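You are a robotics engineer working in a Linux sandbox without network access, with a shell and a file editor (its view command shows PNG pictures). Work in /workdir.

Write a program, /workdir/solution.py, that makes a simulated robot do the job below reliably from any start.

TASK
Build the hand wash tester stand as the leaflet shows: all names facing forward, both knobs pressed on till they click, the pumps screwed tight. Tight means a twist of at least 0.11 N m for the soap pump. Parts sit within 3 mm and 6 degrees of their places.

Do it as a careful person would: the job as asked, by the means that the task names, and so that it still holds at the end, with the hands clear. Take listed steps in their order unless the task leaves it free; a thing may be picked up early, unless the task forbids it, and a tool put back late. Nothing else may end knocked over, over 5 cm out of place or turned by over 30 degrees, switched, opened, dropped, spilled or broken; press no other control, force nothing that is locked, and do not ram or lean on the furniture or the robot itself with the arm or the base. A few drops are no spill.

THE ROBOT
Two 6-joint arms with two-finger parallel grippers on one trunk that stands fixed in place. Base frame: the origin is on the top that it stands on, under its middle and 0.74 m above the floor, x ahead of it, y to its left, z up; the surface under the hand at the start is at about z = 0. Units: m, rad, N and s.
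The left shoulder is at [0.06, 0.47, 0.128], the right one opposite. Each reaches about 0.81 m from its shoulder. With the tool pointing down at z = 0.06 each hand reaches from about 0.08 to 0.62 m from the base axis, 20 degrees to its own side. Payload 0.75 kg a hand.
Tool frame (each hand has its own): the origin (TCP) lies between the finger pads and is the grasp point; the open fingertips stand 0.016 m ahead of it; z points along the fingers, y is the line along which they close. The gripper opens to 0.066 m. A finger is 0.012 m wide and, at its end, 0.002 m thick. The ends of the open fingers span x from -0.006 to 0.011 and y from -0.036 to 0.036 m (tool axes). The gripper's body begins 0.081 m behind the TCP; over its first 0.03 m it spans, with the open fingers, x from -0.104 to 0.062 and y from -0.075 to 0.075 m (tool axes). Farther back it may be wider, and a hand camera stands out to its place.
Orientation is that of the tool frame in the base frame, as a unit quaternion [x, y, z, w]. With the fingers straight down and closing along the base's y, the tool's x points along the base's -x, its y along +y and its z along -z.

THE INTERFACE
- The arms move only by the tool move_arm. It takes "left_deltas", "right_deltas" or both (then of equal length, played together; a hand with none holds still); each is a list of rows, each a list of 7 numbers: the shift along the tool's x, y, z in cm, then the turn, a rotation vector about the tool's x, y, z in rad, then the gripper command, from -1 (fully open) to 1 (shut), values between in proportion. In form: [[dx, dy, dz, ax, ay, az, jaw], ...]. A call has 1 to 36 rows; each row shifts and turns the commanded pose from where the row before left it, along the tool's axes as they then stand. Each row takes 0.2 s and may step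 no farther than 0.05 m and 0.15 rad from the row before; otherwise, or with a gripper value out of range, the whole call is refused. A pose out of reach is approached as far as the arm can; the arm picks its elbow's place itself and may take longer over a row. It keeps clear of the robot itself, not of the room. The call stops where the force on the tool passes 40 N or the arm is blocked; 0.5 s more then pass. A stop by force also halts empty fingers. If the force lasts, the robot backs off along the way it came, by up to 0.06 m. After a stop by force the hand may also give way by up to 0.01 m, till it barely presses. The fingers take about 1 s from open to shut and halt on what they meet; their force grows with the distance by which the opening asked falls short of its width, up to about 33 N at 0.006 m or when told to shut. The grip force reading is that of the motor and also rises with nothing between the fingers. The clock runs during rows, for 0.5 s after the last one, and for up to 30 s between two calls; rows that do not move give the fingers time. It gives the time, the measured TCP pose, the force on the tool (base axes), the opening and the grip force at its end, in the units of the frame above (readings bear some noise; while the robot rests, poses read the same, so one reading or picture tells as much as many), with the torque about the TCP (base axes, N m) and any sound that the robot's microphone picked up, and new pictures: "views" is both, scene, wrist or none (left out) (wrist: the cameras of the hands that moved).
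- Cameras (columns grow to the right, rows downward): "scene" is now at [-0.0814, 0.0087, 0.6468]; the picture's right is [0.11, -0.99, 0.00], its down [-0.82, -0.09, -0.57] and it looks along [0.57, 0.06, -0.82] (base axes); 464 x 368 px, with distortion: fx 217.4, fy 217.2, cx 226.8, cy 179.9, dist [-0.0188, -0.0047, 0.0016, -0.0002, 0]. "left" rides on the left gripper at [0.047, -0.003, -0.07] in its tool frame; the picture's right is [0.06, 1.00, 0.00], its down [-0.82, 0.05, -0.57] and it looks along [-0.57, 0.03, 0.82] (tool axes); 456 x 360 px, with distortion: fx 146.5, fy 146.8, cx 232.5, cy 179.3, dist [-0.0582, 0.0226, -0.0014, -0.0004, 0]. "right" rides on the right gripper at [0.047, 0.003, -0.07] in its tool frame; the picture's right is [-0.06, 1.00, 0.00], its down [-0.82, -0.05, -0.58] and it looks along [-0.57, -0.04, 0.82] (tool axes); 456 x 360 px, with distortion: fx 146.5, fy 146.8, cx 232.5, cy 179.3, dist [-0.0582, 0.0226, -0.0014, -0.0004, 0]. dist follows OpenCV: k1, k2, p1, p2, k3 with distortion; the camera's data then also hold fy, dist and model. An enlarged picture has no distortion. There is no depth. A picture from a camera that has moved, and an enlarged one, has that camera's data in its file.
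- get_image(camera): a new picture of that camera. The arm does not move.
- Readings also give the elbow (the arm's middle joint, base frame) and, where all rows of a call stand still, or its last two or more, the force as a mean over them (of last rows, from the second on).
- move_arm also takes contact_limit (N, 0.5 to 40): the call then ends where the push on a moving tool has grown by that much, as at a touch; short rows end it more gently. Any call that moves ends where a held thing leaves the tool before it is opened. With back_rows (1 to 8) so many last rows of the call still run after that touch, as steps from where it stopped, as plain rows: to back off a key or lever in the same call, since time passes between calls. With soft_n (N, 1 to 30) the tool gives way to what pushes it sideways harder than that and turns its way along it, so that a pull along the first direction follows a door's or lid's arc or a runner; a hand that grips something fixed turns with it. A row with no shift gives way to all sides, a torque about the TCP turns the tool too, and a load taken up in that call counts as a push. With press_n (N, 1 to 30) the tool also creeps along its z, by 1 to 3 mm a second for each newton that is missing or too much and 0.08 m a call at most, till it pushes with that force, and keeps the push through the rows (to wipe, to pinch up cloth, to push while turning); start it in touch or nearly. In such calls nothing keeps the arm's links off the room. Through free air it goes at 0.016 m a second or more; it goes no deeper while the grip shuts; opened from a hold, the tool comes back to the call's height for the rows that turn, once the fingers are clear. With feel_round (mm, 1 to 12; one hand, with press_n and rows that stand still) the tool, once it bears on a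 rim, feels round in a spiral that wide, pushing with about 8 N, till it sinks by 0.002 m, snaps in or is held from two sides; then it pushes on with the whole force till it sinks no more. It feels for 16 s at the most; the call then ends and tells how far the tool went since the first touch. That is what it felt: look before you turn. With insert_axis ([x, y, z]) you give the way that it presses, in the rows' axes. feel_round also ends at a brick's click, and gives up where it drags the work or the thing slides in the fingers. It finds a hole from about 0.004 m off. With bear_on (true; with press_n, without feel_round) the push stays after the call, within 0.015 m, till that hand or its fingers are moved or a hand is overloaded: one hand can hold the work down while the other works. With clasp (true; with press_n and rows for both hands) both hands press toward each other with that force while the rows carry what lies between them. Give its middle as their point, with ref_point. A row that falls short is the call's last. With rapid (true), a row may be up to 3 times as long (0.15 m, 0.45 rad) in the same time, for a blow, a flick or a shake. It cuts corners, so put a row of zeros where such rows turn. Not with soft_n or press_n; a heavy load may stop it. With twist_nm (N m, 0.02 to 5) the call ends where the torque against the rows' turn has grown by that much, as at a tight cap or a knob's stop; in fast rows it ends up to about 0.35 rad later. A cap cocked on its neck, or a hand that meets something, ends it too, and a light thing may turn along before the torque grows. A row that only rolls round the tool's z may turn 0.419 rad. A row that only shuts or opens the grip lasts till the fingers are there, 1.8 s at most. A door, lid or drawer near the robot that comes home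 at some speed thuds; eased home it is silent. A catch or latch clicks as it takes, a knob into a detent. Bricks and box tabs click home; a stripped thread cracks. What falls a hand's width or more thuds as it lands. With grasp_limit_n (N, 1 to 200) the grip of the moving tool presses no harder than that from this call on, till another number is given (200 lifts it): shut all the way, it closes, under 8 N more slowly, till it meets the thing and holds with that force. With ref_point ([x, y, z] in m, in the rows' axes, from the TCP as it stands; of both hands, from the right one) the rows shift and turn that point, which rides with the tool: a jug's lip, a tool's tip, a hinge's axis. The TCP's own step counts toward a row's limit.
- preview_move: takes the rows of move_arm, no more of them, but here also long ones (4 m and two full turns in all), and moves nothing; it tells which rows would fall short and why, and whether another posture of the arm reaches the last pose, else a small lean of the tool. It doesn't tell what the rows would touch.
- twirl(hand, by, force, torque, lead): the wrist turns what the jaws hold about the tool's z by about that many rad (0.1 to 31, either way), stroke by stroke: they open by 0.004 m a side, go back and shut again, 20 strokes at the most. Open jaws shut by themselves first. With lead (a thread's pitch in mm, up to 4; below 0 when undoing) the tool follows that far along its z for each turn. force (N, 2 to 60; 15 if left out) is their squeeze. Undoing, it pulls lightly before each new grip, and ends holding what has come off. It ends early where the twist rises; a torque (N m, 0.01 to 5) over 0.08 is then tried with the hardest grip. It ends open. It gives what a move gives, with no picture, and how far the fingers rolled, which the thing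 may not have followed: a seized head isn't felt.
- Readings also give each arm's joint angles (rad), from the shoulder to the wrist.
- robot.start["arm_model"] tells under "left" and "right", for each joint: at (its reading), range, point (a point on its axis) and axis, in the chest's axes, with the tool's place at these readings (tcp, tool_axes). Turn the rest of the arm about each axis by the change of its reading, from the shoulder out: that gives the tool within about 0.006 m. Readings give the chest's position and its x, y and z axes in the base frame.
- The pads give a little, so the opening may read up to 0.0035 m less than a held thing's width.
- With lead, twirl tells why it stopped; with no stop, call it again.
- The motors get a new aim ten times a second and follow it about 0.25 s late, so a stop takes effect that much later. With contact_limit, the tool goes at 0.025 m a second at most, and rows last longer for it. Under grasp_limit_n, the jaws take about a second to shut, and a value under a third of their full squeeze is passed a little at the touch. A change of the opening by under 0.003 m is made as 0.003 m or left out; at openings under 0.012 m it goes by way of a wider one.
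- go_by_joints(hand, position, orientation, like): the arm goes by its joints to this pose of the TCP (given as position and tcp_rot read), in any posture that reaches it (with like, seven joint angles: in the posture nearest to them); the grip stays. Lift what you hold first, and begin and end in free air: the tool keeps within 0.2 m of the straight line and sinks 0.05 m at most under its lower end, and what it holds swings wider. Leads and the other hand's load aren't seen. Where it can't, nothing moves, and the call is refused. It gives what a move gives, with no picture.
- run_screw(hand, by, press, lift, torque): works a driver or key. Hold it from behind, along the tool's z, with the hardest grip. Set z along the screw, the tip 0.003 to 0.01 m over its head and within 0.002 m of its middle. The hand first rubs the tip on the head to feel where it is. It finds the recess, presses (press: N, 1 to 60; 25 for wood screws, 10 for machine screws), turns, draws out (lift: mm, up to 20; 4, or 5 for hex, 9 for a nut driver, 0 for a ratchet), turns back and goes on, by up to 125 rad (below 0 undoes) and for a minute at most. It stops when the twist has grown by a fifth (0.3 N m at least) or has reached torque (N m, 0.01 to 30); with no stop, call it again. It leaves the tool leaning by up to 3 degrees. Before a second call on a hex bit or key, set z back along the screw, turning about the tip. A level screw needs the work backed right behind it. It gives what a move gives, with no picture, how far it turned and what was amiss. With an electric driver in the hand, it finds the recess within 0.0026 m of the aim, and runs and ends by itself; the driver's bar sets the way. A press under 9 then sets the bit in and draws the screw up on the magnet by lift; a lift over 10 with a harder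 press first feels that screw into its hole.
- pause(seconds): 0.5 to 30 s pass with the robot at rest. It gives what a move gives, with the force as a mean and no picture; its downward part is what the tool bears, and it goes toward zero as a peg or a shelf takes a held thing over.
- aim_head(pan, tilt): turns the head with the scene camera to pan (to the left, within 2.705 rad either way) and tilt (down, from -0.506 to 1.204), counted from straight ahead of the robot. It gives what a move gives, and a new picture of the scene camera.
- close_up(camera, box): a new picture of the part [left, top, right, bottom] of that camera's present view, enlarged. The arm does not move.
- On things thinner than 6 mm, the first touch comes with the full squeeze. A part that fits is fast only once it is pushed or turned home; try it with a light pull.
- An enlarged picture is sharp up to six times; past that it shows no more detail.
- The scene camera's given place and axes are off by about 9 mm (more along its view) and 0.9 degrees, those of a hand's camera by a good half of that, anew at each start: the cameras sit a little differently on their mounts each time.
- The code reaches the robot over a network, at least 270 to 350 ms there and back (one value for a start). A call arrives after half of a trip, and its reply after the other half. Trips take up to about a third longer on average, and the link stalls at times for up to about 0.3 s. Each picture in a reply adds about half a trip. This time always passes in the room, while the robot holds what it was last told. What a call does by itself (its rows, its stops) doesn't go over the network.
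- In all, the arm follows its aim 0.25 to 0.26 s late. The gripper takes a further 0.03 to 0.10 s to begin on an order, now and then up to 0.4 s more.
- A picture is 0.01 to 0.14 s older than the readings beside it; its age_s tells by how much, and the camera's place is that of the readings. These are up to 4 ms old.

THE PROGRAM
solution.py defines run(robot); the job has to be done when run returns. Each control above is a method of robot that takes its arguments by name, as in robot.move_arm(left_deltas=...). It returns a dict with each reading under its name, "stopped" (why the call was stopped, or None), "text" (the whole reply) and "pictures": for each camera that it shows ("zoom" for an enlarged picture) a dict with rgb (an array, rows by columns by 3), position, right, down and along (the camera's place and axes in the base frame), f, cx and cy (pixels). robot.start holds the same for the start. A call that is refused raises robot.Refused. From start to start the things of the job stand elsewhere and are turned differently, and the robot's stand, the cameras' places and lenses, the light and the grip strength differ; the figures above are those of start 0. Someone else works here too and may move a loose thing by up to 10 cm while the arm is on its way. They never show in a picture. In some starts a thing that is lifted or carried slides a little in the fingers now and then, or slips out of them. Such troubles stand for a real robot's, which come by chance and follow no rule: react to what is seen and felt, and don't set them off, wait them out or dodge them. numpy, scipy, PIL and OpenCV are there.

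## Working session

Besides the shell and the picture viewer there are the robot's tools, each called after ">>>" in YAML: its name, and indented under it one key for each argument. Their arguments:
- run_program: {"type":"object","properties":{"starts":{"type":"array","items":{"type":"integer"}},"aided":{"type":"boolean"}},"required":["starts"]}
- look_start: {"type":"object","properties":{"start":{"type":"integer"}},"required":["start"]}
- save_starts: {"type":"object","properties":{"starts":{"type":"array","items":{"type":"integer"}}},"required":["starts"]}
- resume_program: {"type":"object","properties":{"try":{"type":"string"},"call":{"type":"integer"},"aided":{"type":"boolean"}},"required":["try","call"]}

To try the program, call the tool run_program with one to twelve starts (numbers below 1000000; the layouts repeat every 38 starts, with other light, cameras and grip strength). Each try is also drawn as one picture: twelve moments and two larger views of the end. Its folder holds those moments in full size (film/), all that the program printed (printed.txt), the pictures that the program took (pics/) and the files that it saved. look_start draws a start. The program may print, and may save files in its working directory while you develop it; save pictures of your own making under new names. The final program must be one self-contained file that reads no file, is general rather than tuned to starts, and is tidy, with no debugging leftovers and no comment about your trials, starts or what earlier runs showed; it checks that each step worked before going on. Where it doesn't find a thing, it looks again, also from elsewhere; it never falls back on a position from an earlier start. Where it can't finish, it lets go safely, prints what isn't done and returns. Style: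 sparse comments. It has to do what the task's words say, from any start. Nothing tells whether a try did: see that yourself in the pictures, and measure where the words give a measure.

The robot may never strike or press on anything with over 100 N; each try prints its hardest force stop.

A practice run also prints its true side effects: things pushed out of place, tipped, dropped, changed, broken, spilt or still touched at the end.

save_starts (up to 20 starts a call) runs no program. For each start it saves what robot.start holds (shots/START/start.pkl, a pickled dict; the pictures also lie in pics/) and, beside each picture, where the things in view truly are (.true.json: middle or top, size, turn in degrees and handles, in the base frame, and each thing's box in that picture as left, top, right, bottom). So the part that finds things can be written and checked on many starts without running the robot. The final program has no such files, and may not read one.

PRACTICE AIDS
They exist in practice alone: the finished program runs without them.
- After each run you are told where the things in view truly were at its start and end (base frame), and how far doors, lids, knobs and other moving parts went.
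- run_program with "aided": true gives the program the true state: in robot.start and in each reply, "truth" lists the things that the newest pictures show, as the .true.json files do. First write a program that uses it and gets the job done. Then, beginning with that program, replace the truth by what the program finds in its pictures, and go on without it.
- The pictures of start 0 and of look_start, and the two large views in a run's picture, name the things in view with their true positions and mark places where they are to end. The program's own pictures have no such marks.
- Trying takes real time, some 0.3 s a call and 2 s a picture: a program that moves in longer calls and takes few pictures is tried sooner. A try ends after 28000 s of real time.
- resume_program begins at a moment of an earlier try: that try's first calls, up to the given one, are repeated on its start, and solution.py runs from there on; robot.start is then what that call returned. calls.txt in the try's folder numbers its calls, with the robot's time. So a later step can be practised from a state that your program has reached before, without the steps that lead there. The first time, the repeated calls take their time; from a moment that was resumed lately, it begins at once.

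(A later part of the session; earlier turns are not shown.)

>>> run_program:
  starts: [304,305,306,308,310,311,312,315,354,357,358,361]
  aided: true

```text
start 304: the program ran to its end; ended at 1280 s after 524 calls; force stops 0; side effects: none; picture: runs/059_start304/film.png
truly, at the start (base frame, m): tester base middle [0.21, 0.047, 0.048], turned -39.0 degrees; pink tester bottle middle [0.321, 0.244, 0.047], turned 25.0 degrees; pink scent tile middle [0.396, 0.367, 0.015], turned -166.0 degrees; yellow tester bottle middle [0.581, 0.317, 0.047], turned -138.0 degrees; yellow scent tile middle [0.234, 0.342, 0.015], turned 30.0 degrees; green tester bottle middle [0.452, 0.2, 0.047], turned 164.0 degrees; green scent tile middle [0.134, 0.22, 0.015], turned 32.0 degrees; purple tester bottle middle [0.142, 0.334, 0.047], turned -85.0 degrees; purple scent tile middle [0.434, 0.419, 0.015], turned -169.0 degrees; locking bar middle [0.439, -0.004, 0.015], turned -89.0 degrees; soap pump middle [0.575, -0.312, 0.019], turned -131.0 degrees; soap pump middle [0.305, -0.21, 0.019], turned 129.0 degrees; soap pump middle [0.196, -0.242, 0.019], turned 21.0 degrees; soap pump middle [0.349, -0.301, 0.062], turned -19.0 degrees; locking knob middle [0.415, -0.392, 0.009], turned 114.0 degrees; locking knob middle [0.298, -0.38, 0.009], turned -149.0 degrees
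truly, at the end (base frame, m): tester base middle [0.209, 0.049, 0.048], turned -40.0 degrees; pink tester bottle middle [0.15, 0.119, 0.055], turned -39.0 degrees; pink scent tile middle [0.118, 0.079, 0.031], turned -40.0 degrees; yellow tester bottle middle [0.197, 0.081, 0.055], turned -40.0 degrees; yellow scent tile middle [0.164, 0.041, 0.031], turned -40.0 degrees; green tester bottle middle [0.243, 0.042, 0.055], turned -40.0 degrees; green scent tile middle [0.21, 0.003, 0.031], turned -39.0 degrees; purple tester bottle middle [0.289, 0.004, 0.055], turned -40.0 degrees; purple scent tile middle [0.256, -0.035, 0.031], turned -40.0 degrees; locking bar middle [0.254, 0.126, 0.004], turned -40.0 degrees; soap pump middle [0.575, -0.312, 0.019], turned -131.0 degrees; soap pump middle [0.305, -0.21, 0.019], turned 129.0 degrees; soap pump middle [0.196, -0.242, 0.019], turned 21.0 degrees; soap pump middle [0.349, -0.301, 0.062], turned -19.0 degrees; locking knob middle [0.415, -0.392, 0.009], turned 114.0 degrees; locking knob middle [0.298, -0.38, 0.009], turned -149.0 degrees
INJECT green bottle
green bottle: the green bottle slipped out of the fingers
INJECT purple tile
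purple tile: the purple tile slipped out of the fingers
INJECT bar
bar: the bar slipped out of the fingers
bar: the bar has slid in the fingers
bar: no hand can move the bar
bar: the bar has slid in the fingers
bar: no hand can move the bar
bar: the bar has slid in the fingers
bar: no hand can move the bar
bar: the bar has slid in the fingers
bar: no hand can move the bar
bar: no hand can move the bar
bar: no hand can move the bar
bar: no hand can move the bar
bar: no hand can move the bar
bar: no hand can move the bar
bar: no hand can move the bar
Not done: bar, knob, knob, pump, pump, pump, pump, the last check

start 305: the program ran to its end; ended at 1828 s after 676 calls; force stops 0; side effects: none; picture: runs/059_start305/film.png
truly, at the start (base frame, m): tester base middle [0.317, 0.016, 0.048], turned -87.0 degrees; pink tester bottle middle [0.466, 0.414, 0.047], turned -84.0 degrees; pink scent tile middle [0.052, 0.13, 0.015], turned 67.0 degrees; yellow tester bottle middle [0.203, 0.33, 0.047], turned -114.0 degrees; yellow scent tile middle [0.224, 0.246, 0.015], turned 79.0 degrees; green tester bottle middle [0.545, 0.322, 0.047], turned -157.0 degrees; green scent tile middle [0.087, 0.064, 0.015], turned -34.0 degrees; purple tester bottle middle [0.289, 0.235, 0.047], turned 165.0 degrees; purple scent tile middle [0.27, 0.401, 0.015], turned 68.0 degrees; locking bar middle [0.424, 0.015, 0.015], turned -88.0 degrees; soap pump middle [0.118, -0.04, 0.019], turned 124.0 degrees; soap pump middle [0.215, -0.311, 0.019], turned 134.0 degrees; soap pump middle [0.305, -0.273, 0.019], turned -57.0 degrees; soap pump middle [0.501, -0.339, 0.019], turned -29.0 degrees; locking knob middle [0.301, -0.37, 0.009], turned -61.0 degrees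; locking knob middle [0.218, 0.012, 0.009], turned 152.0 degrees
truly, at the end (base frame, m): tester base middle [0.316, 0.017, 0.048], turned -87.0 degrees; pink tester bottle middle [0.327, 0.108, 0.055], turned -87.0 degrees; pink scent tile middle [0.276, 0.105, 0.031], turned -86.0 degrees; yellow tester bottle middle [0.33, 0.048, 0.055], turned -87.0 degrees; yellow scent tile middle [0.279, 0.045, 0.031], turned -87.0 degrees; green tester bottle middle [0.334, -0.012, 0.055], turned -87.0 degrees; green scent tile middle [0.282, -0.015, 0.031], turned -88.0 degrees; purple tester bottle middle [0.337, -0.072, 0.055], turned -87.0 degrees; purple scent tile middle [0.285, -0.075, 0.031], turned -87.0 degrees; locking bar middle [0.332, 0.017, 0.082], turned -87.0 degrees; soap pump middle [0.118, -0.04, 0.019], turned 123.0 degrees; soap pump middle [0.215, -0.311, 0.019], turned 134.0 degrees; soap pump middle [0.305, -0.273, 0.019], turned -57.0 degrees; soap pump middle [0.501, -0.339, 0.019], turned -29.0 degrees; locking knob middle [0.301, -0.37, 0.009], turned -61.0 degrees; locking knob middle [0.313, 0.128, 0.097], turned -80.0 degrees
INJECT purple bottle
purple bottle: the purple bottle slipped out of the fingers
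INJECT green tile
green tile: the green tile slipped out of the fingers
INJECT bar
bar: the bar slipped out of the fingers
bar: no hand can move the bar
bar: no hand can move the bar
INJECT knob
knob: the knob slipped out of the fingers
knob: the knob is nowhere to be seen
knob: the knob isn't where it was
knob: the knob won't go in
knob: no hand can move the knob
knob: no hand can move the knob
knob: no hand can move the knob
knob: no hand can move the knob
knob: no hand can move the knob
knob: no hand can move the knob
knob: no hand can move the knob
knob: no hand can move the knob
knob: no hand can move the knob
knob: no hand can move the knob
knob: no hand can move the knob
Not done: knob, knob, pump, pump, pump, pump, the last check

start 306: the program ran to its end; ended at 2380 s after 893 calls; force stops 0; side effects: none; picture: runs/059_start306/film.png
truly, at the start (base frame, m): tester base middle [0.303, -0.005, 0.048], turned -90.0 degrees; pink tester bottle middle [0.142, 0.061, 0.047], turned 80.0 degrees; pink scent tile middle [0.183, -0.005, 0.015], turned -11.0 degrees; yellow tester bottle middle [0.354, 0.257, 0.047], turned 158.0 degrees; yellow scent tile middle [0.398, 0.363, 0.015], turned 171.0 degrees; green tester bottle middle [0.629, 0.278, 0.047], turned 131.0 degrees; green scent tile middle [0.407, -0.084, 0.015], turned -90.0 degrees; purple tester bottle middle [0.201, 0.188, 0.047], turned -43.0 degrees; purple scent tile middle [0.42, 0.221, 0.015], turned 105.0 degrees; locking bar middle [0.464, 0.009, 0.015], turned -88.0 degrees; soap pump middle [0.453, -0.197, 0.019], turned 3.0 degrees; soap pump middle [0.132, -0.102, 0.019], turned 82.0 degrees; soap pump middle [0.273, -0.25, 0.019], turned -116.0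 degrees; soap pump middle [0.133, -0.283, 0.019], turned 96.0 degrees; locking knob middle [0.22, -0.168, 0.009], turned 105.0 degrees; locking knob middle [0.339, -0.368, 0.009], turned -95.0 degrees
truly, at the end (base frame, m): tester base middle [0.302, -0.006, 0.048], turned -90.0 degrees; pink tester bottle middle [0.319, 0.084, 0.055], turned -91.0 degrees; pink scent tile middle [0.268, 0.083, 0.031], turned -90.0 degrees; yellow tester bottle middle [0.318, 0.024, 0.055], turned -91.0 degrees; yellow scent tile middle [0.268, 0.024, 0.031], turned -90.0 degrees; green tester bottle middle [0.318, -0.036, 0.055], turned -90.0 degrees; green scent tile middle [0.267, -0.036, 0.031], turned -91.0 degrees; purple tester bottle middle [0.318, -0.097, 0.055], turned -91.0 degrees; purple scent tile middle [0.267, -0.096, 0.031], turned -90.0 degrees; locking bar middle [0.318, -0.007, 0.082], turned -90.0 degrees; soap pump middle [0.313, 0.024, 0.077], turned -90.0 degrees; soap pump middle [0.312, -0.097, 0.077], turned -89.0 degrees; soap pump middle [0.313, 0.084, 0.077], turned -92.0 degrees; soap pump middle [0.313, -0.037, 0.077], turned -89.0 degrees; locking knob middle [0.319, 0.13, 0.095], turned 9.0 degrees; locking knob middle [0.318, -0.142, 0.095], turned 70.0 degrees
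INJECT purple bottle
purple bottle: the purple bottle slipped out of the fingers
purple bottle: the purple bottle isn't where it was
INJECT yellow tile
yellow tile: the yellow tile slipped out of the fingers
INJECT bar
bar: the bar slipped out of the fingers
INJECT knob
knob: the knob slipped out of the fingers
INJECT pump
pump: the pump slipped out of the fingers
The stand is built.

start 308: the program ran to its end; ended at 1559 s after 622 calls; force stops 0; side effects: none; picture: runs/059_start308/film.png
truly, at the start (base frame, m): tester base middle [0.319, 0.011, 0.048], turned -86.0 degrees; pink tester bottle middle [0.506, 0.274, 0.047], turned -123.0 degrees; pink scent tile middle [0.277, 0.234, 0.015], turned -164.0 degrees; yellow tester bottle middle [0.583, 0.388, 0.047], turned 126.0 degrees; yellow scent tile middle [0.134, 0.235, 0.015], turned -175.0 degrees; green tester bottle middle [0.358, 0.386, 0.047], turned -39.0 degrees; green scent tile middle [0.131, 0.134, 0.015], turned -101.0 degrees; purple tester bottle middle [0.395, 0.225, 0.047], turned -23.0 degrees; purple scent tile middle [0.115, 0.024, 0.015], turned 142.0 degrees; locking bar middle [0.447, -0.029, 0.015], turned -86.0 degrees; soap pump middle [0.453, -0.367, 0.019], turned 77.0 degrees; soap pump middle [0.217, -0.097, 0.019], turned -55.0 degrees; soap pump middle [0.229, -0.252, 0.019], turned -143.0 degrees; soap pump middle [0.385, -0.38, 0.019], turned -143.0 degrees; locking knob middle [0.202, 0.046, 0.009], turned 50.0 degrees; locking knob middle [0.189, -0.194, 0.009], turned 79.0 degrees
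truly, at the end (base frame, m): tester base middle [0.319, 0.011, 0.048], turned -86.0 degrees; pink tester bottle middle [0.33, 0.101, 0.055], turned -86.0 degrees; pink scent tile middle [0.278, 0.098, 0.031], turned -86.0 degrees; yellow tester bottle middle [0.334, 0.042, 0.055], turned -86.0 degrees; yellow scent tile middle [0.283, 0.038, 0.031], turned -86.0 degrees; green tester bottle middle [0.338, -0.018, 0.055], turned -86.0 degrees; green scent tile middle [0.101, -0.102, 0.015], turned -180.0 degrees; purple tester bottle middle [0.341, -0.078, 0.055], turned -86.0 degrees; purple scent tile middle [0.29, -0.081, 0.031], turned -87.0 degrees; locking bar middle [0.448, -0.029, 0.016], turned -87.0 degrees; soap pump middle [0.453, -0.367, 0.019], turned 77.0 degrees; soap pump middle [0.217, -0.097, 0.019], turned -55.0 degrees; soap pump middle [0.229, -0.252, 0.019], turned -143.0 degrees; soap pump middle [0.385, -0.38, 0.019], turned -143.0 degrees; locking knob middle [0.202, 0.046, 0.009], turned 50.0 degrees; locking knob middle [0.189, -0.194, 0.009], turned 79.0 degrees
INJECT pink bottle
pink bottle: the pink bottle slipped out of the fingers
INJECT green tile
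green tile: the green tile slipped out of the fingers
green tile: the green tile sits badly
green tile: the green tile isn't where it was
green tile: no hand can move the green tile
Not done: bar, green tile, knob, knob, pump, pump, pump, pump, the last check

start 310: the program ran to its end; ended at 3222 s after 1096 calls; force stops 0; side effects: none; picture: runs/059_start310/film.png
truly, at the start (base frame, m): tester base middle [0.324, -0.025, 0.048], turned -95.0 degrees; pink tester bottle middle [0.193, 0.285, 0.047], turned -134.0 degrees; pink scent tile middle [0.115, 0.037, 0.015], turned -166.0 degrees; yellow tester bottle middle [0.261, 0.323, 0.047], turned 177.0 degrees; yellow scent tile middle [0.041, 0.163, 0.015], turned -91.0 degrees; green tester bottle middle [0.309, 0.215, 0.047], turned 9.0 degrees; green scent tile middle [0.449, 0.269, 0.015], turned 137.0 degrees; purple tester bottle middle [0.353, 0.289, 0.047], turned -154.0 degrees; purple scent tile middle [0.411, 0.377, 0.015], turned -126.0 degrees; locking bar middle [0.446, -0.023, 0.015], turned -98.0 degrees; soap pump middle [0.224, 0.037, 0.019], turned -46.0 degrees; soap pump middle [0.466, -0.254, 0.019], turned 114.0 degrees; soap pump middle [0.215, -0.272, 0.019], turned -98.0 degrees; soap pump middle [0.321, -0.29, 0.019], turned -58.0 degrees; locking knob middle [0.483, -0.413, 0.009], turned 104.0 degrees; locking knob middle [0.145, -0.024, 0.009], turned -171.0 degrees
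truly, at the end (base frame, m): tester base middle [0.349, -0.013, 0.048], turned -96.0 degrees; pink tester bottle middle [0.374, 0.075, 0.055], turned -96.0 degrees; pink scent tile middle [0.323, 0.08, 0.031], turned -96.0 degrees; yellow tester bottle middle [0.368, 0.015, 0.055], turned -97.0 degrees; yellow scent tile middle [0.317, 0.02, 0.031], turned -96.0 degrees; green tester bottle middle [0.362, -0.044, 0.055], turned -96.0 degrees; green scent tile middle [0.312, -0.039, 0.031], turned -96.0 degrees; purple tester bottle middle [0.357, -0.104, 0.055], turned -96.0 degrees; purple scent tile middle [0.306, -0.099, 0.031], turned -96.0 degrees; locking bar middle [0.364, -0.015, 0.082], turned -96.0 degrees; soap pump middle [0.351, -0.104, 0.077], turned -94.0 degrees; soap pump middle [0.368, 0.076, 0.077], turned -94.0 degrees; soap pump middle [0.357, -0.044, 0.077], turned -95.0 degrees; soap pump middle [0.362, 0.016, 0.077], turned -96.0 degrees; locking knob middle [0.352, -0.15, 0.095], turned 138.0 degrees; locking knob middle [0.378, 0.121, 0.095], turned 4.0 degrees
purple bottle: the base isn't where it was
INJECT green bottle
green bottle: the green bottle slipped out of the fingers
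INJECT green tile
green tile: the green tile slipped out of the fingers
INJECT bar
bar: the bar slipped out of the fingers
bar: no hand can move the bar
bar: no hand can move the bar
bar: stopped in row 5 (right hand): the held thing left the tool; the commanded pose is now the measured one
bar: no hand can move the bar
bar: no hand can move the bar
bar: no hand can move the bar
INJECT knob
knob: the knob slipped out of the fingers
knob: no hand can move the knob
INJECT pump
pump: the pump slipped out of the fingers
The stand is built.

start 311: the program ran to its end; ended at 2749 s after 995 calls; force stops 0; side effects: none; picture: runs/059_start311/film.png
truly, at the start (base frame, m): tester base middle [0.31, 0.041, 0.048], turned -93.0 degrees; pink tester bottle middle [0.09, 0.251, 0.047], turned -42.0 degrees; pink scent tile middle [0.223, 0.404, 0.015], turned -110.0 degrees; yellow tester bottle middle [0.343, 0.274, 0.047], turned -128.0 degrees; yellow scent tile middle [0.302, 0.426, 0.015], turned 25.0 degrees; green tester bottle middle [0.596, 0.323, 0.047], turned 80.0 degrees; green scent tile middle [0.477, 0.306, 0.015], turned 16.0 degrees; purple tester bottle middle [0.438, 0.219, 0.047], turned 78.0 degrees; purple scent tile middle [0.145, 0.091, 0.015], turned -53.0 degrees; locking bar middle [0.435, -0.01, 0.015], turned -88.0 degrees; soap pump middle [0.278, -0.421, 0.019], turned 51.0 degrees; soap pump middle [0.317, -0.195, 0.014], turned 112.0 degrees; soap pump middle [0.145, -0.254, 0.019], turned -60.0 degrees; soap pump middle [0.464, -0.371, 0.019], turned 73.0 degrees; locking knob middle [0.617, -0.249, 0.009], turned -77.0 degrees; locking knob middle [0.153, -0.086, 0.009], turned -17.0 degrees
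truly, at the end (base frame, m): tester base middle [0.31, 0.041, 0.048], turned -93.0 degrees; pink tester bottle middle [0.331, 0.13, 0.055], turned -93.0 degrees; pink scent tile middle [0.28, 0.133, 0.031], turned -94.0 degrees; yellow tester bottle middle [0.328, 0.07, 0.055], turned -93.0 degrees; yellow scent tile middle [0.277, 0.072, 0.031], turned -93.0 degrees; green tester bottle middle [0.325, 0.01, 0.055], turned -93.0 degrees; green scent tile middle [0.273, 0.013, 0.031], turned -94.0 degrees; purple tester bottle middle [0.321, -0.05, 0.055], turned -93.0 degrees; purple scent tile middle [0.27, -0.048, 0.031], turned -93.0 degrees; locking bar middle [0.326, 0.039, 0.082], turned -93.0 degrees; soap pump middle [0.326, 0.13, 0.077], turned -93.0 degrees; soap pump middle [0.319, 0.01, 0.077], turned -91.0 degrees; soap pump middle [0.315, -0.05, 0.077], turned -93.0 degrees; soap pump middle [0.322, 0.07, 0.077], turned -94.0 degrees; locking knob middle [0.319, -0.096, 0.095], turned -56.0 degrees; locking knob middle [0.334, 0.176, 0.095], turned -109.0 degrees
INJECT yellow bottle
yellow bottle: the yellow bottle slipped out of the fingers
INJECT yellow tile
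yellow tile: the yellow tile slipped out of the fingers
yellow tile: the yellow tile needs another grasp
INJECT bar
bar: the bar slipped out of the fingers
bar: no hand can move the bar
bar: no hand can move the bar
bar: no hand can move the bar
INJECT knob
knob: the knob slipped out of the fingers
INJECT pump
pump: the pump slipped out of the fingers
The stand is built.

start 312: the program ran to its end; ended at 2365 s after 699 calls; force stops 0; side effects: none; picture: runs/059_start312/film.png
truly, at the start (base frame, m): tester base middle [0.318, -0.022, 0.048], turned -83.0 degrees; pink tester bottle middle [0.323, 0.197, 0.047], turned -48.0 degrees; pink scent tile middle [0.554, 0.323, 0.015], turned -43.0 degrees; yellow tester bottle middle [0.415, 0.236, 0.047], turned 151.0 degrees; yellow scent tile middle [0.194, 0.058, 0.015], turned 104.0 degrees; green tester bottle middle [0.157, 0.175, 0.047], turned 98.0 degrees; green scent tile middle [0.173, -0.073, 0.015], turned 144.0 degrees; purple tester bottle middle [0.291, 0.409, 0.047], turned 163.0 degrees; purple scent tile middle [0.179, -0.002, 0.015], turned -142.0 degrees; locking bar middle [0.435, -0.005, 0.015], turned -90.0 degrees; soap pump middle [0.162, -0.244, 0.019], turned -17.0 degrees; soap pump middle [0.572, -0.313, 0.019], turned -154.0 degrees; soap pump middle [0.271, -0.389, 0.019], turned 169.0 degrees; soap pump middle [0.406, -0.376, 0.019], turned 38.0 degrees; locking knob middle [0.207, -0.132, 0.009], turned 73.0 degrees; locking knob middle [0.24, -0.289, 0.009], turned 93.0 degrees
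truly, at the end (base frame, m): tester base middle [0.315, -0.02, 0.048], turned -83.0 degrees; pink tester bottle middle [0.32, 0.071, 0.055], turned -83.0 degrees; pink scent tile middle [0.269, 0.065, 0.031], turned -83.0 degrees; yellow tester bottle middle [0.327, 0.012, 0.055], turned -83.0 degrees; yellow scent tile middle [0.276, 0.006, 0.031], turned -84.0 degrees; green tester bottle middle [0.335, -0.047, 0.055], turned -83.0 degrees; green scent tile middle [0.284, -0.053, 0.031], turned -83.0 degrees; purple tester bottle middle [0.342, -0.107, 0.055], turned -83.0 degrees; purple scent tile middle [0.292, -0.113, 0.031], turned -83.0 degrees; locking bar middle [0.407, 0.031, 0.004], turned -86.0 degrees; soap pump middle [0.162, -0.244, 0.019], turned -17.0 degrees; soap pump middle [0.572, -0.313, 0.019], turned -154.0 degrees; soap pump middle [0.271, -0.389, 0.019], turned 169.0 degrees; soap pump middle [0.406, -0.376, 0.019], turned 38.0 degrees; locking knob middle [0.207, -0.132, 0.009], turned 73.0 degrees; locking knob middle [0.24, -0.289, 0.009], turned 93.0 degrees
purple bottle: the purple bottle has slid in the fingers
INJECT yellow bottle
yellow bottle: the yellow bottle slipped out of the fingers
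INJECT purple tile
purple tile: the purple tile slipped out of the fingers
INJECT bar
bar: the bar slipped out of the fingers
bar: no hand can move the bar
bar: no hand can move the bar
bar: no hand can move the bar
bar: no hand can move the bar
bar: no hand can move the bar
bar: no hand can move the bar
bar: no hand can move the bar
bar: no hand can move the bar
bar: the bar needs another grasp
bar: no hand can move the bar
bar: no hand can move the bar
bar: no hand can move the bar
bar: no hand can move the bar
bar: no hand can move the bar
Not done: bar, knob, knob, pump, pump, pump, pump, the last check

start 315: the program ran to its end; ended at 3987 s after 1519 calls; force stops 0; side effects: none; picture: runs/059_start315/film.png
truly, at the start (base frame, m): tester base middle [0.325, -0.007, 0.048], turned -93.0 degrees; pink tester bottle middle [0.536, 0.299, 0.047], turned 50.0 degrees; pink scent tile middle [0.23, -0.001, 0.015], turned -167.0 degrees; yellow tester bottle middle [0.392, 0.21, 0.047], turned -173.0 degrees; yellow scent tile middle [0.206, 0.215, 0.015], turned 90.0 degrees; green tester bottle middle [0.269, 0.196, 0.047], turned 33.0 degrees; green scent tile middle [0.436, 0.322, 0.015], turned -130.0 degrees; purple tester bottle middle [0.483, 0.395, 0.047], turned -62.0 degrees; purple scent tile middle [0.1, 0.241, 0.015], turned -121.0 degrees; locking bar middle [0.437, -0.005, 0.015], turned -90.0 degrees; soap pump middle [0.486, -0.239, 0.019], turned -81.0 degrees; soap pump middle [0.276, -0.311, 0.019], turned 126.0 degrees; soap pump middle [0.12, -0.022, 0.019], turned 75.0 degrees; soap pump middle [0.194, -0.269, 0.019], turned 123.0 degrees; locking knob middle [0.224, 0.119, 0.009], turned 51.0 degrees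; locking knob middle [0.456, -0.362, 0.009], turned -41.0 degrees
truly, at the end (base frame, m): tester base middle [0.308, -0.086, 0.048], turned -110.0 degrees; pink tester bottle middle [0.469, -0.109, 0.021], turned -38.0 degrees; pink scent tile middle [0.324, 0.008, 0.034], turned -126.0 degrees; yellow tester bottle middle [0.333, -0.064, 0.055], turned -110.0 degrees; yellow scent tile middle [0.285, -0.046, 0.031], turned -110.0 degrees; green tester bottle middle [0.313, -0.12, 0.055], turned -110.0 degrees; green scent tile middle [0.265, -0.103, 0.031], turned -109.0 degrees; purple tester bottle middle [0.293, -0.177, 0.055], turned -110.0 degrees; purple scent tile middle [0.245, -0.159, 0.031], turned -110.0 degrees; locking bar middle [0.323, -0.092, 0.082], turned -110.0 degrees; soap pump middle [0.287, -0.175, 0.077], turned -109.0 degrees; soap pump middle [0.328, -0.062, 0.077], turned -108.0 degrees; soap pump middle [0.308, -0.118, 0.077], turned -107.0 degrees; soap pump middle [0.361, 0.005, 0.089], turned 154.0 degrees; locking knob middle [0.368, 0.037, 0.095], turned 159.0 degrees; locking knob middle [0.278, -0.22, 0.095], turned -94.0 degrees
INJECT pink bottle
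pink bottle: the pink bottle slipped out of the fingers
INJECT pink tile
pink tile: the pink tile slipped out of the fingers
INJECT bar
bar: stopped in row 1 (right hand): the held thing left the tool; the commanded pose is now the measured one
bar: no hand can move the bar
bar: no hand can move the bar
bar: no hand can move the bar
bar: no hand can move the bar
INJECT knob
knob: the knob slipped out of the fingers
knob: no hand can move the knob
knob: no hand can move the knob
knob: the fingers missed the knob
knob: the knob isn't where it was
knob: the knob isn't where it was
knob: stopped in row 33 (left hand): the held thing left the tool; the commanded pose is now the measured one
knob: the knob didn't click
knob: the knob didn't click
knob: the base isn't where it was
knob: no hand can move the knob
knob: the knob isn't where it was
knob: the knob needs another grasp
knob: the knob isn't where it was
knob: the base isn't where it was
knob: the base isn't where it was
pump: no free way for the right arm
pump: the fingers missed the pump's collar
pump: the fingers missed the pump's collar
pump: the fingers missed the pump's collar
pump: the fingers missed the pump's collar
pump: the fingers missed the pump's collar
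pump: the fingers missed the pump's collar
pump: the fingers missed the pump's collar
pump: the fingers missed the pump's collar
pump: the fingers missed the pump's collar
pump: the fingers missed the pump's collar
INJECT pump
pump: the pump slipped out of the fingers
pump: the fingers missed the pump's collar
pump: the fingers missed the pump's collar
pump: the fingers missed the pump's collar
pump: the fingers missed the pump's collar
pump: the fingers missed the pump's collar
Not done: pump, the last check

start 354: the program ran to its end; ended at 1554 s after 660 calls; force stops 0; side effects: none; picture: runs/059_start354/film.png
truly, at the start (base frame, m): tester base middle [0.264, 0.02, 0.048], turned -90.0 degrees; pink tester bottle middle [0.081, 0.335, 0.047], turned -139.0 degrees; pink scent tile middle [0.29, 0.22, 0.015], turned -28.0 degrees; yellow tester bottle middle [0.417, 0.28, 0.047], turned 178.0 degrees; yellow scent tile middle [0.106, 0.026, 0.015], turned -26.0 degrees; green tester bottle middle [0.537, 0.294, 0.047], turned -76.0 degrees; green scent tile middle [0.361, 0.094, 0.015], turned 145.0 degrees; purple tester bottle middle [0.218, 0.299, 0.047], turned -161.0 degrees; purple scent tile middle [0.382, 0.029, 0.015], turned 118.0 degrees; locking bar middle [0.443, -0.014, 0.015], turned -93.0 degrees; soap pump middle [0.365, -0.127, 0.019], turned -102.0 degrees; soap pump middle [0.269, -0.376, 0.019], turned 57.0 degrees; soap pump middle [0.392, -0.383, 0.019], turned -53.0 degrees; soap pump middle [0.136, -0.186, 0.019], turned 164.0 degrees; locking knob middle [0.298, -0.313, 0.009], turned -88.0 degrees; locking knob middle [0.376, -0.043, 0.009], turned -109.0 degrees
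truly, at the end (base frame, m): tester base middle [0.264, 0.02, 0.048], turned -90.0 degrees; pink tester bottle middle [0.281, 0.11, 0.055], turned -90.0 degrees; pink scent tile middle [0.229, 0.11, 0.031], turned -90.0 degrees; yellow tester bottle middle [0.28, 0.05, 0.055], turned -90.0 degrees; yellow scent tile middle [0.229, 0.05, 0.031], turned -90.0 degrees; green tester bottle middle [0.28, -0.01, 0.055], turned -90.0 degrees; green scent tile middle [0.178, 0.254, 0.015], turned 30.0 degrees; purple tester bottle middle [0.28, -0.07, 0.055], turned -90.0 degrees; purple scent tile middle [0.229, -0.069, 0.031], turned -90.0 degrees; locking bar middle [0.443, -0.014, 0.016], turned -93.0 degrees; soap pump middle [0.365, -0.127, 0.019], turned -102.0 degrees; soap pump middle [0.269, -0.376, 0.019], turned 57.0 degrees; soap pump middle [0.392, -0.383, 0.019], turned -53.0 degrees; soap pump middle [0.136, -0.186, 0.019], turned 164.0 degrees; locking knob middle [0.298, -0.313, 0.009], turned -88.0 degrees; locking knob middle [0.376, -0.043, 0.009], turned -109.0 degrees
green bottle: the green bottle has slid in the fingers
INJECT yellow bottle
yellow bottle: the yellow bottle slipped out of the fingers
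INJECT green tile
green tile: the green tile slipped out of the fingers
Not done: bar, green tile, knob, knob, pump, pump, pump, pump, the last check

start 357: the program ran to its end; ended at 3251 s after 1100 calls; force stops 0; side effects: none; picture: runs/059_start357/film.png
truly, at the start (base frame, m): tester base middle [0.317, 0.013, 0.048], turned -89.0 degrees; pink tester bottle middle [0.308, 0.261, 0.047], turned -119.0 degrees; pink scent tile middle [0.411, 0.191, 0.015], turned 105.0 degrees; yellow tester bottle middle [0.282, 0.38, 0.047], turned -82.0 degrees; yellow scent tile middle [0.072, 0.246, 0.015], turned 116.0 degrees; green tester bottle middle [0.423, 0.322, 0.047], turned -1.0 degrees; green scent tile middle [0.149, 0.167, 0.015], turned 163.0 degrees; purple tester bottle middle [0.139, 0.031, 0.047], turned -121.0 degrees; purple scent tile middle [0.216, 0.103, 0.015], turned 114.0 degrees; locking bar middle [0.424, 0.001, 0.015], turned -87.0 degrees; soap pump middle [0.277, -0.374, 0.019], turned 59.0 degrees; soap pump middle [0.116, -0.16, 0.019], turned -34.0 degrees; soap pump middle [0.549, -0.346, 0.019], turned -94.0 degrees; soap pump middle [0.121, -0.28, 0.019], turned 20.0 degrees; locking knob middle [0.224, 0.011, 0.009], turned 138.0 degrees; locking knob middle [0.282, -0.288, 0.009], turned 71.0 degrees
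truly, at the end (base frame, m): tester base middle [0.315, 0.011, 0.048], turned -90.0 degrees; pink tester bottle middle [0.331, 0.101, 0.055], turned -90.0 degrees; pink scent tile middle [0.28, 0.1, 0.031], turned -90.0 degrees; yellow tester bottle middle [0.331, 0.041, 0.055], turned -90.0 degrees; yellow scent tile middle [0.28, 0.04, 0.031], turned -89.0 degrees; green tester bottle middle [0.331, -0.019, 0.055], turned -90.0 degrees; green scent tile middle [0.28, -0.019, 0.031], turned -90.0 degrees; purple tester bottle middle [0.332, -0.079, 0.055], turned -90.0 degrees; purple scent tile middle [0.281, -0.08, 0.031], turned -90.0 degrees; locking bar middle [0.332, 0.01, 0.082], turned -90.0 degrees; soap pump middle [0.326, -0.08, 0.077], turned -89.0 degrees; soap pump middle [0.326, -0.02, 0.077], turned -86.0 degrees; soap pump middle [0.325, 0.101, 0.077], turned -93.0 degrees; soap pump middle [0.325, 0.041, 0.077], turned -91.0 degrees; locking knob middle [0.332, -0.125, 0.095], turned 156.0 degrees; locking knob middle [0.33, 0.147, 0.095], turned 116.0 degrees
INJECT green bottle
green bottle: the green bottle slipped out of the fingers
INJECT green tile
green tile: the green tile slipped out of the fingers
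INJECT bar
bar: the bar slipped out of the fingers
bar: no hand can move the bar
bar: no hand can move the bar
bar: no hand can move the bar
bar: no hand can move the bar
bar: no hand can move the bar
bar: no hand can move the bar
bar: no hand can move the bar
bar: no hand can move the bar
knob: the knob isn't where it was
INJECT knob
knob: the knob slipped out of the fingers
INJECT pump
pump: the pump slipped out of the fingers
The stand is built.

start 358: the program ran to its end; ended at 1716 s after 673 calls; force stops 0; side effects: none; picture: runs/059_start358/film.png
truly, at the start (base frame, m): tester base middle [0.306, 0.042, 0.048], turned -95.0 degrees; pink tester bottle middle [0.168, 0.334, 0.047], turned 89.0 degrees; pink scent tile middle [0.217, 0.126, 0.015], turned -81.0 degrees; yellow tester bottle middle [0.242, 0.333, 0.047], turned -158.0 degrees; yellow scent tile middle [0.309, 0.384, 0.015], turned 101.0 degrees; green tester bottle middle [0.42, 0.361, 0.047], turned 177.0 degrees; green scent tile middle [0.363, 0.267, 0.015], turned -165.0 degrees; purple tester bottle middle [0.448, 0.217, 0.047], turned 128.0 degrees; purple scent tile middle [0.109, 0.131, 0.015], turned -93.0 degrees; locking bar middle [0.431, -0.024, 0.015], turned -86.0 degrees; soap pump middle [0.116, -0.037, 0.019], turned 14.0 degrees; soap pump middle [0.189, -0.326, 0.019], turned 120.0 degrees; soap pump middle [0.335, -0.199, 0.061], turned 44.0 degrees; soap pump middle [0.523, -0.28, 0.019], turned -72.0 degrees; locking knob middle [0.161, -0.2, 0.009], turned -177.0 degrees; locking knob middle [0.271, -0.299, 0.009], turned 87.0 degrees
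truly, at the end (base frame, m): tester base middle [0.306, 0.041, 0.048], turned -95.0 degrees; pink tester bottle middle [0.331, 0.129, 0.055], turned -96.0 degrees; pink scent tile middle [0.279, 0.135, 0.031], turned -95.0 degrees; yellow tester bottle middle [0.325, 0.07, 0.055], turned -95.0 degrees; yellow scent tile middle [0.274, 0.074, 0.031], turned -95.0 degrees; green tester bottle middle [0.32, 0.01, 0.055], turned -95.0 degrees; green scent tile middle [0.103, -0.142, 0.006], turned 180.0 degrees; purple tester bottle middle [0.315, -0.049, 0.055], turned -96.0 degrees; purple scent tile middle [0.264, -0.045, 0.031], turned -95.0 degrees; locking bar middle [0.431, -0.024, 0.015], turned -86.0 degrees; soap pump middle [0.116, -0.037, 0.019], turned 14.0 degrees; soap pump middle [0.189, -0.326, 0.019], turned 120.0 degrees; soap pump middle [0.335, -0.199, 0.061], turned 44.0 degrees; soap pump middle [0.523, -0.28, 0.019], turned -72.0 degrees; locking knob middle [0.161, -0.2, 0.009], turned -177.0 degrees; locking knob middle [0.271, -0.299, 0.009], turned 87.0 degrees
INJECT yellow bottle
yellow bottle: the yellow bottle slipped out of the fingers
INJECT green tile
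green tile: the green tile slipped out of the fingers
green tile: the green tile isn't where it was
Not done: bar, green tile, knob, knob, pump, pump, pump, pump, the last check

start 361: the program ran to its end; ended at 7680 s after 1726 calls; force stops 0; side effects: none; picture: runs/059_start361/film.png
truly, at the start (base frame, m): tester base middle [0.31, 0.06, 0.048], turned -84.0 degrees; pink tester bottle middle [0.637, 0.342, 0.047], turned 87.0 degrees; pink scent tile middle [0.099, 0.086, 0.015], turned 67.0 degrees; yellow tester bottle middle [0.151, 0.301, 0.047], turned 174.0 degrees; yellow scent tile middle [0.094, 0.168, 0.015], turned -30.0 degrees; green tester bottle middle [0.385, 0.286, 0.047], turned 102.0 degrees; green scent tile middle [0.233, 0.372, 0.015], turned 137.0 degrees; purple tester bottle middle [0.219, 0.288, 0.047], turned 128.0 degrees; purple scent tile middle [0.522, 0.431, 0.015], turned -33.0 degrees; locking bar middle [0.435, 0.051, 0.015], turned -89.0 degrees; soap pump middle [0.182, -0.22, 0.019], turned -133.0 degrees; soap pump middle [0.314, -0.205, 0.061], turned -145.0 degrees; soap pump middle [0.189, -0.337, 0.019], turned 84.0 degrees; soap pump middle [0.52, -0.272, 0.019], turned 151.0 degrees; locking knob middle [0.209, -0.056, 0.009], turned -103.0 degrees; locking knob middle [0.414, -0.301, 0.009], turned 131.0 degrees
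truly, at the end (base frame, m): tester base middle [0.308, 0.063, 0.048], turned -83.0 degrees; pink tester bottle middle [0.313, 0.155, 0.055], turned -84.0 degrees; pink scent tile middle [0.262, 0.149, 0.031], turned -83.0 degrees; yellow tester bottle middle [0.32, 0.095, 0.055], turned -83.0 degrees; yellow scent tile middle [0.27, 0.089, 0.031], turned -83.0 degrees; green tester bottle middle [0.327, 0.036, 0.055], turned -83.0 degrees; green scent tile middle [0.276, 0.029, 0.031], turned -83.0 degrees; purple tester bottle middle [0.334, -0.024, 0.055], turned -83.0 degrees; purple scent tile middle [0.283, -0.03, 0.031], turned -83.0 degrees; locking bar middle [0.323, 0.066, 0.082], turned 97.0 degrees; soap pump middle [0.321, 0.035, 0.077], turned -81.0 degrees; soap pump middle [0.314, 0.094, 0.077], turned -80.0 degrees; soap pump middle [0.329, -0.025, 0.077], turned -81.0 degrees; soap pump middle [0.307, 0.154, 0.077], turned -85.0 degrees; locking knob middle [0.308, 0.2, 0.095], turned 165.0 degrees; locking knob middle [0.339, -0.07, 0.095], turned -75.0 degrees
purple bottle: the purple bottle has slid in the fingers
INJECT green bottle
green bottle: the green bottle slipped out of the fingers
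INJECT purple tile
purple tile: the purple tile slipped out of the fingers
purple tile: the purple tile needs another grasp
purple tile: the purple tile isn't where it was
INJECT bar
bar: the bar slipped out of the fingers
bar: the bar is nowhere to be seen
bar: the bar is nowhere to be seen
bar: no hand can move the bar
bar: the bar isn't where it was
bar: no hand can move the bar
bar: the bar is nowhere to be seen
bar: the bar is nowhere to be seen
bar: no hand can move the bar
bar: no hand can move the bar
bar: no hand can move the bar
INJECT knob
knob: the knob slipped out of the fingers
INJECT pump
pump: the pump slipped out of the fingers
The stand is built.
```

```bash
cd /workdir && cp bak/final_050.py solution.py
for s in 354 358; do echo == $s; sed -n '/INJECT green tile/,$p' runs/059_start$s/debug.txt | grep -v "CHECKP\| base \|held\|at grasp" | cut -c1-170 | head -52; done
```

```text
== 354
[332 840s] INJECT green tile [-33.34  13.06 157.6 ]
[333 841s]    >> move_arm {} heard: thud
[335 846s] FAILED green tile the green tile slipped out of the fingers
[346 854s] spot green tile [(0.84, 1), (0.84, 1), (0.81, 1)]
[347 854s]#135 measure green tile 0.75 0.375 [-0.92  0.97 -0.39 -5.8  -6.99 -2.92]
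[349 882s] decided green tile True [0.29, 0.32, 0.8, 0.81] [351.19  28.94   7.82] [ 0.01  1.   -0.  ]
[349 882s]#136 measure green tile 0.961 1.0 [ 0.02  0.11  0.12 -0.32 -0.44  0.06]
[349 882s]   face 1 0.747 3.583 0.003
[349 882s]   face 3 0.758 3.132 0.009
[352 895s]#137 measure green tile 0.986 1.0 [ 0.66 -2.13 -0.4   0.45  1.63  0.23]
[352 895s]   face 1 0.504 3.558 0.003
[352 895s]   face 3 0.484 4.38 0.005
[355 905s]#138 measure green tile 1.0 1.0 [-0.59  1.52 -0.51  0.2   0.19 -0.57]
[355 905s]   face 1 0.97 4.567 0.004
[355 905s]   face 3 0.982 4.931 0.005
[358 916s]#139 measure green tile 1.0 1.0 [-0.65  0.07 -0.41 -0.36 -1.42 -0.37]
[358 916s]   face 1 0.636 3.283 0.003
[358 916s]   face 3 0.619 3.917 0.006
[358 916s] detour -3.73 84
[358 916s] take green tile right [0.35 0.03 0.01] [-0.36  0.35 -0.87]
[360 924s]#140 measure green tile 1.0 1.0 [ 0.29 -0.08  0.12 -0.9  -0.64  0.33]
[360 924s]   face 1 0.974 4.539 0.004
[360 924s]   face 3 0.951 4.51 0.006
[363 931s] gripped green tile 42.8 32.3
[365 934s] detour -1.56 28
[365 934s] stage [0.11 0.17 0.  ]
[374 956s]#143 measure green tile 1.0 1.0 [ 2.49  1.39  0.7   0.07 -0.04 -0.22]
[374 956s]   face 1 0.98 4.461 0.009
[374 956s]   face 3 0.96 4.433 0.009
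[377 963s]#145 measure green tile 0.968 1.0 [-0.32 -0.02 -0.71 -0.06  0.05 -0.26]
[379 969s]#146 measure green tile 0.763 1.0 [-0.95 -0.96 -0.16 -0.04 -0.18  0.27]
[379 969s]   face 0 0.431 2.727 0.006
[379 969s]   face 2 0.418 2.408 0.422
[379 969s] detour -35.515 255
[379 969s] take green tile left [0.11 0.17 0.01] [ 0. -0. -1.]
[381 978s]#147 measure green tile 1.0 1.0 [ 0.6  -0.41 -0.74 -0.36 -0.06 -0.26]
[381 978s]   face 2 0.266 4.685 0.013
[384 986s] gripped green tile 42.8 33.2
[386 988s] detour -34.004 148
[386 988s] stage [0.4  0.21 0.03]
[394 1004s]#150 measure green tile 1.0 1.0 [ 0.32  0.05  0.7  -0.1  -0.18 -0.09]
[397 1009s]#152 measure green tile 0.795 1.0 [ 0.86 -1.02 -0.76  0.08  0.14 -0.16]
[397 1009s]   face 0 0.363 0.913 0.298
[397 1009s]   face 2 0.366 0.885 0.014
[397 1009s] detour -35.47 196
[397 1009s] take green tile left [0.4  0.21 0.01] [ 0. -0. -1.]
[399 1017s]#153 measure green tile 0.914 1.0 [-0.16  0.24  0.26 -0.16 -0.26  0.18]
[399 1017s]   face 2 0.258 4.697 0.009
[402 1024s] gripped green tile 42.8 33.3
[404 1026s] detour -33.799 133
[404 1026s] stage [0.18 0.25 0.03]
[412 1042s]#156 measure green tile 1.0 1.0 [-0.56  1.   -0.19 -0.29 -0.2  -0.09]
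== 358
[276 719s] INJECT green tile [-52.22  -1.26 150.45]
[279 725s] FAILED green tile the green tile slipped out of the fingers
[291 735s] spot green tile [(0.95, 0), (0.99, 0), (1.0, 1)]
[292 735s]#113 measure green tile 0.795 1.0 [-0.01  0.24  0.11  0.02 -0.    0.18]
[292 735s]   face 1 0.899 1.769 0.004
[292 735s]   face 3 0.905 1.759 0.003
[294 760s] decided green tile False [0.5, 0.76, 0.76, 0.76] [226.94  -7.68   6.21] [-0.  1.  0.]
[294 760s]#114 measure green tile 0.757 1.0 [0.   0.01 0.01 0.   0.01 0.03]
[294 760s]   face 1 0.662 3.079 0.002
[294 760s]   face 3 0.649 2.367 0.001
[297 775s]#115 measure green tile 0.316 0.158 [-0.17  1.05 -0.12  0.04  0.    0.28]
[297 775s] FAILED green tile the green tile isn't where it was
[309 786s] spot green tile [(0.95, 0), (1.0, 1), (0.96, 0)]
[310 786s]#117 measure green tile 0.795 1.0 [0.01 0.25 0.08 0.02 0.   0.05]
[310 786s]   face 1 0.899 1.769 0.005
[310 786s]   face 3 0.905 1.759 0.004
[312 813s] decided green tile False [0.85, 0.96, 0.96, 0.96] [226.43  -5.67   5.64] [0. 1. 0.]
[312 813s]#118 measure green tile 1.0 1.0 [-0.    0.01 -0.01  0.01  0.02 -0.02]
[312 813s]   face 1 0.814 2.919 0.004
[312 813s]   face 3 0.821 3.725 0.002
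[315 826s]#119 measure green tile 0.933 1.0 [ 0.45 -2.32  0.31 -0.1  -0.1   0.14]
[315 826s]   face 1 0.419 2.117 0.002
[315 826s]   face 3 0.409 1.738 0.001
[317 831s]#120 measure green tile 0.974 1.0 [-0.42  0.07  0.44 -0.13  0.1   0.05]
[317 831s]   face 1 0.711 4.938 0.001
[317 831s]   face 3 0.686 3.927 0.001
[320 844s]#121 measure green tile 0.939 1.0 [-0.04  2.13 -0.69  0.08  0.1  -0.58]
[320 844s]   face 1 0.356 2.913 0.008
[320 844s]   face 3 0.371 3.314 0.005
[320 844s] detour -34.112 219
[320 844s] take green tile right [ 0.23 -0.01  0.01] [ 0.33  0.1  -0.94]
[323 857s]#122 measure green tile 1.0 1.0 [-0.39  0.09  0.4   0.04 -0.04  0.48]
[323 857s]   face 1 0.998 4.477 0.004
[323 857s]   face 3 0.998 4.46 0.005
[326 865s] gripped green tile 42.9 33.1
[328 867s] detour -32.071 59
[328 867s] stage [ 0.11 -0.13  0.01]
[336 887s]#125 measure green tile 1.0 1.0 [1.15 0.43 0.21 0.   0.01 0.29]
[336 887s]   face 1 0.999 4.441 0.003
[336 887s]   face 3 0.998 4.418 0.004
[339 892s]#127 measure green tile 0.764 1.0 [ 0.82 -1.2  -0.21 -0.   -0.01 -0.14]
[339 892s]   face 1 0.936 1.873 0.004
[339 892s]   face 3 0.939 1.938 0.004
[341 901s]#128 measure green tile 1.0 1.0 [ 0.65 -1.97  1.24 -0.19  0.04  0.17]
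[341 901s]   face 1 0.467 3.503 0.001
[341 901s]   face 3 0.483 2.87 0.002
[343 904s]#129 measure green tile 1.0 1.0 [0.61 0.24 0.36 0.12 0.06 0.06]
[343 904s]   face 1 0.676 5.182 0.002
[343 904s]   face 3 0.706 4.52 0.002
[346 916s]#130 measure green tile 1.0 1.0 [-2.45  3.07 -1.67  0.05 -0.11 -0.42]
[346 916s]   face 1 0.688 4.254 0.004
[346 916s]   face 3 0.662 5.004 0.004
```

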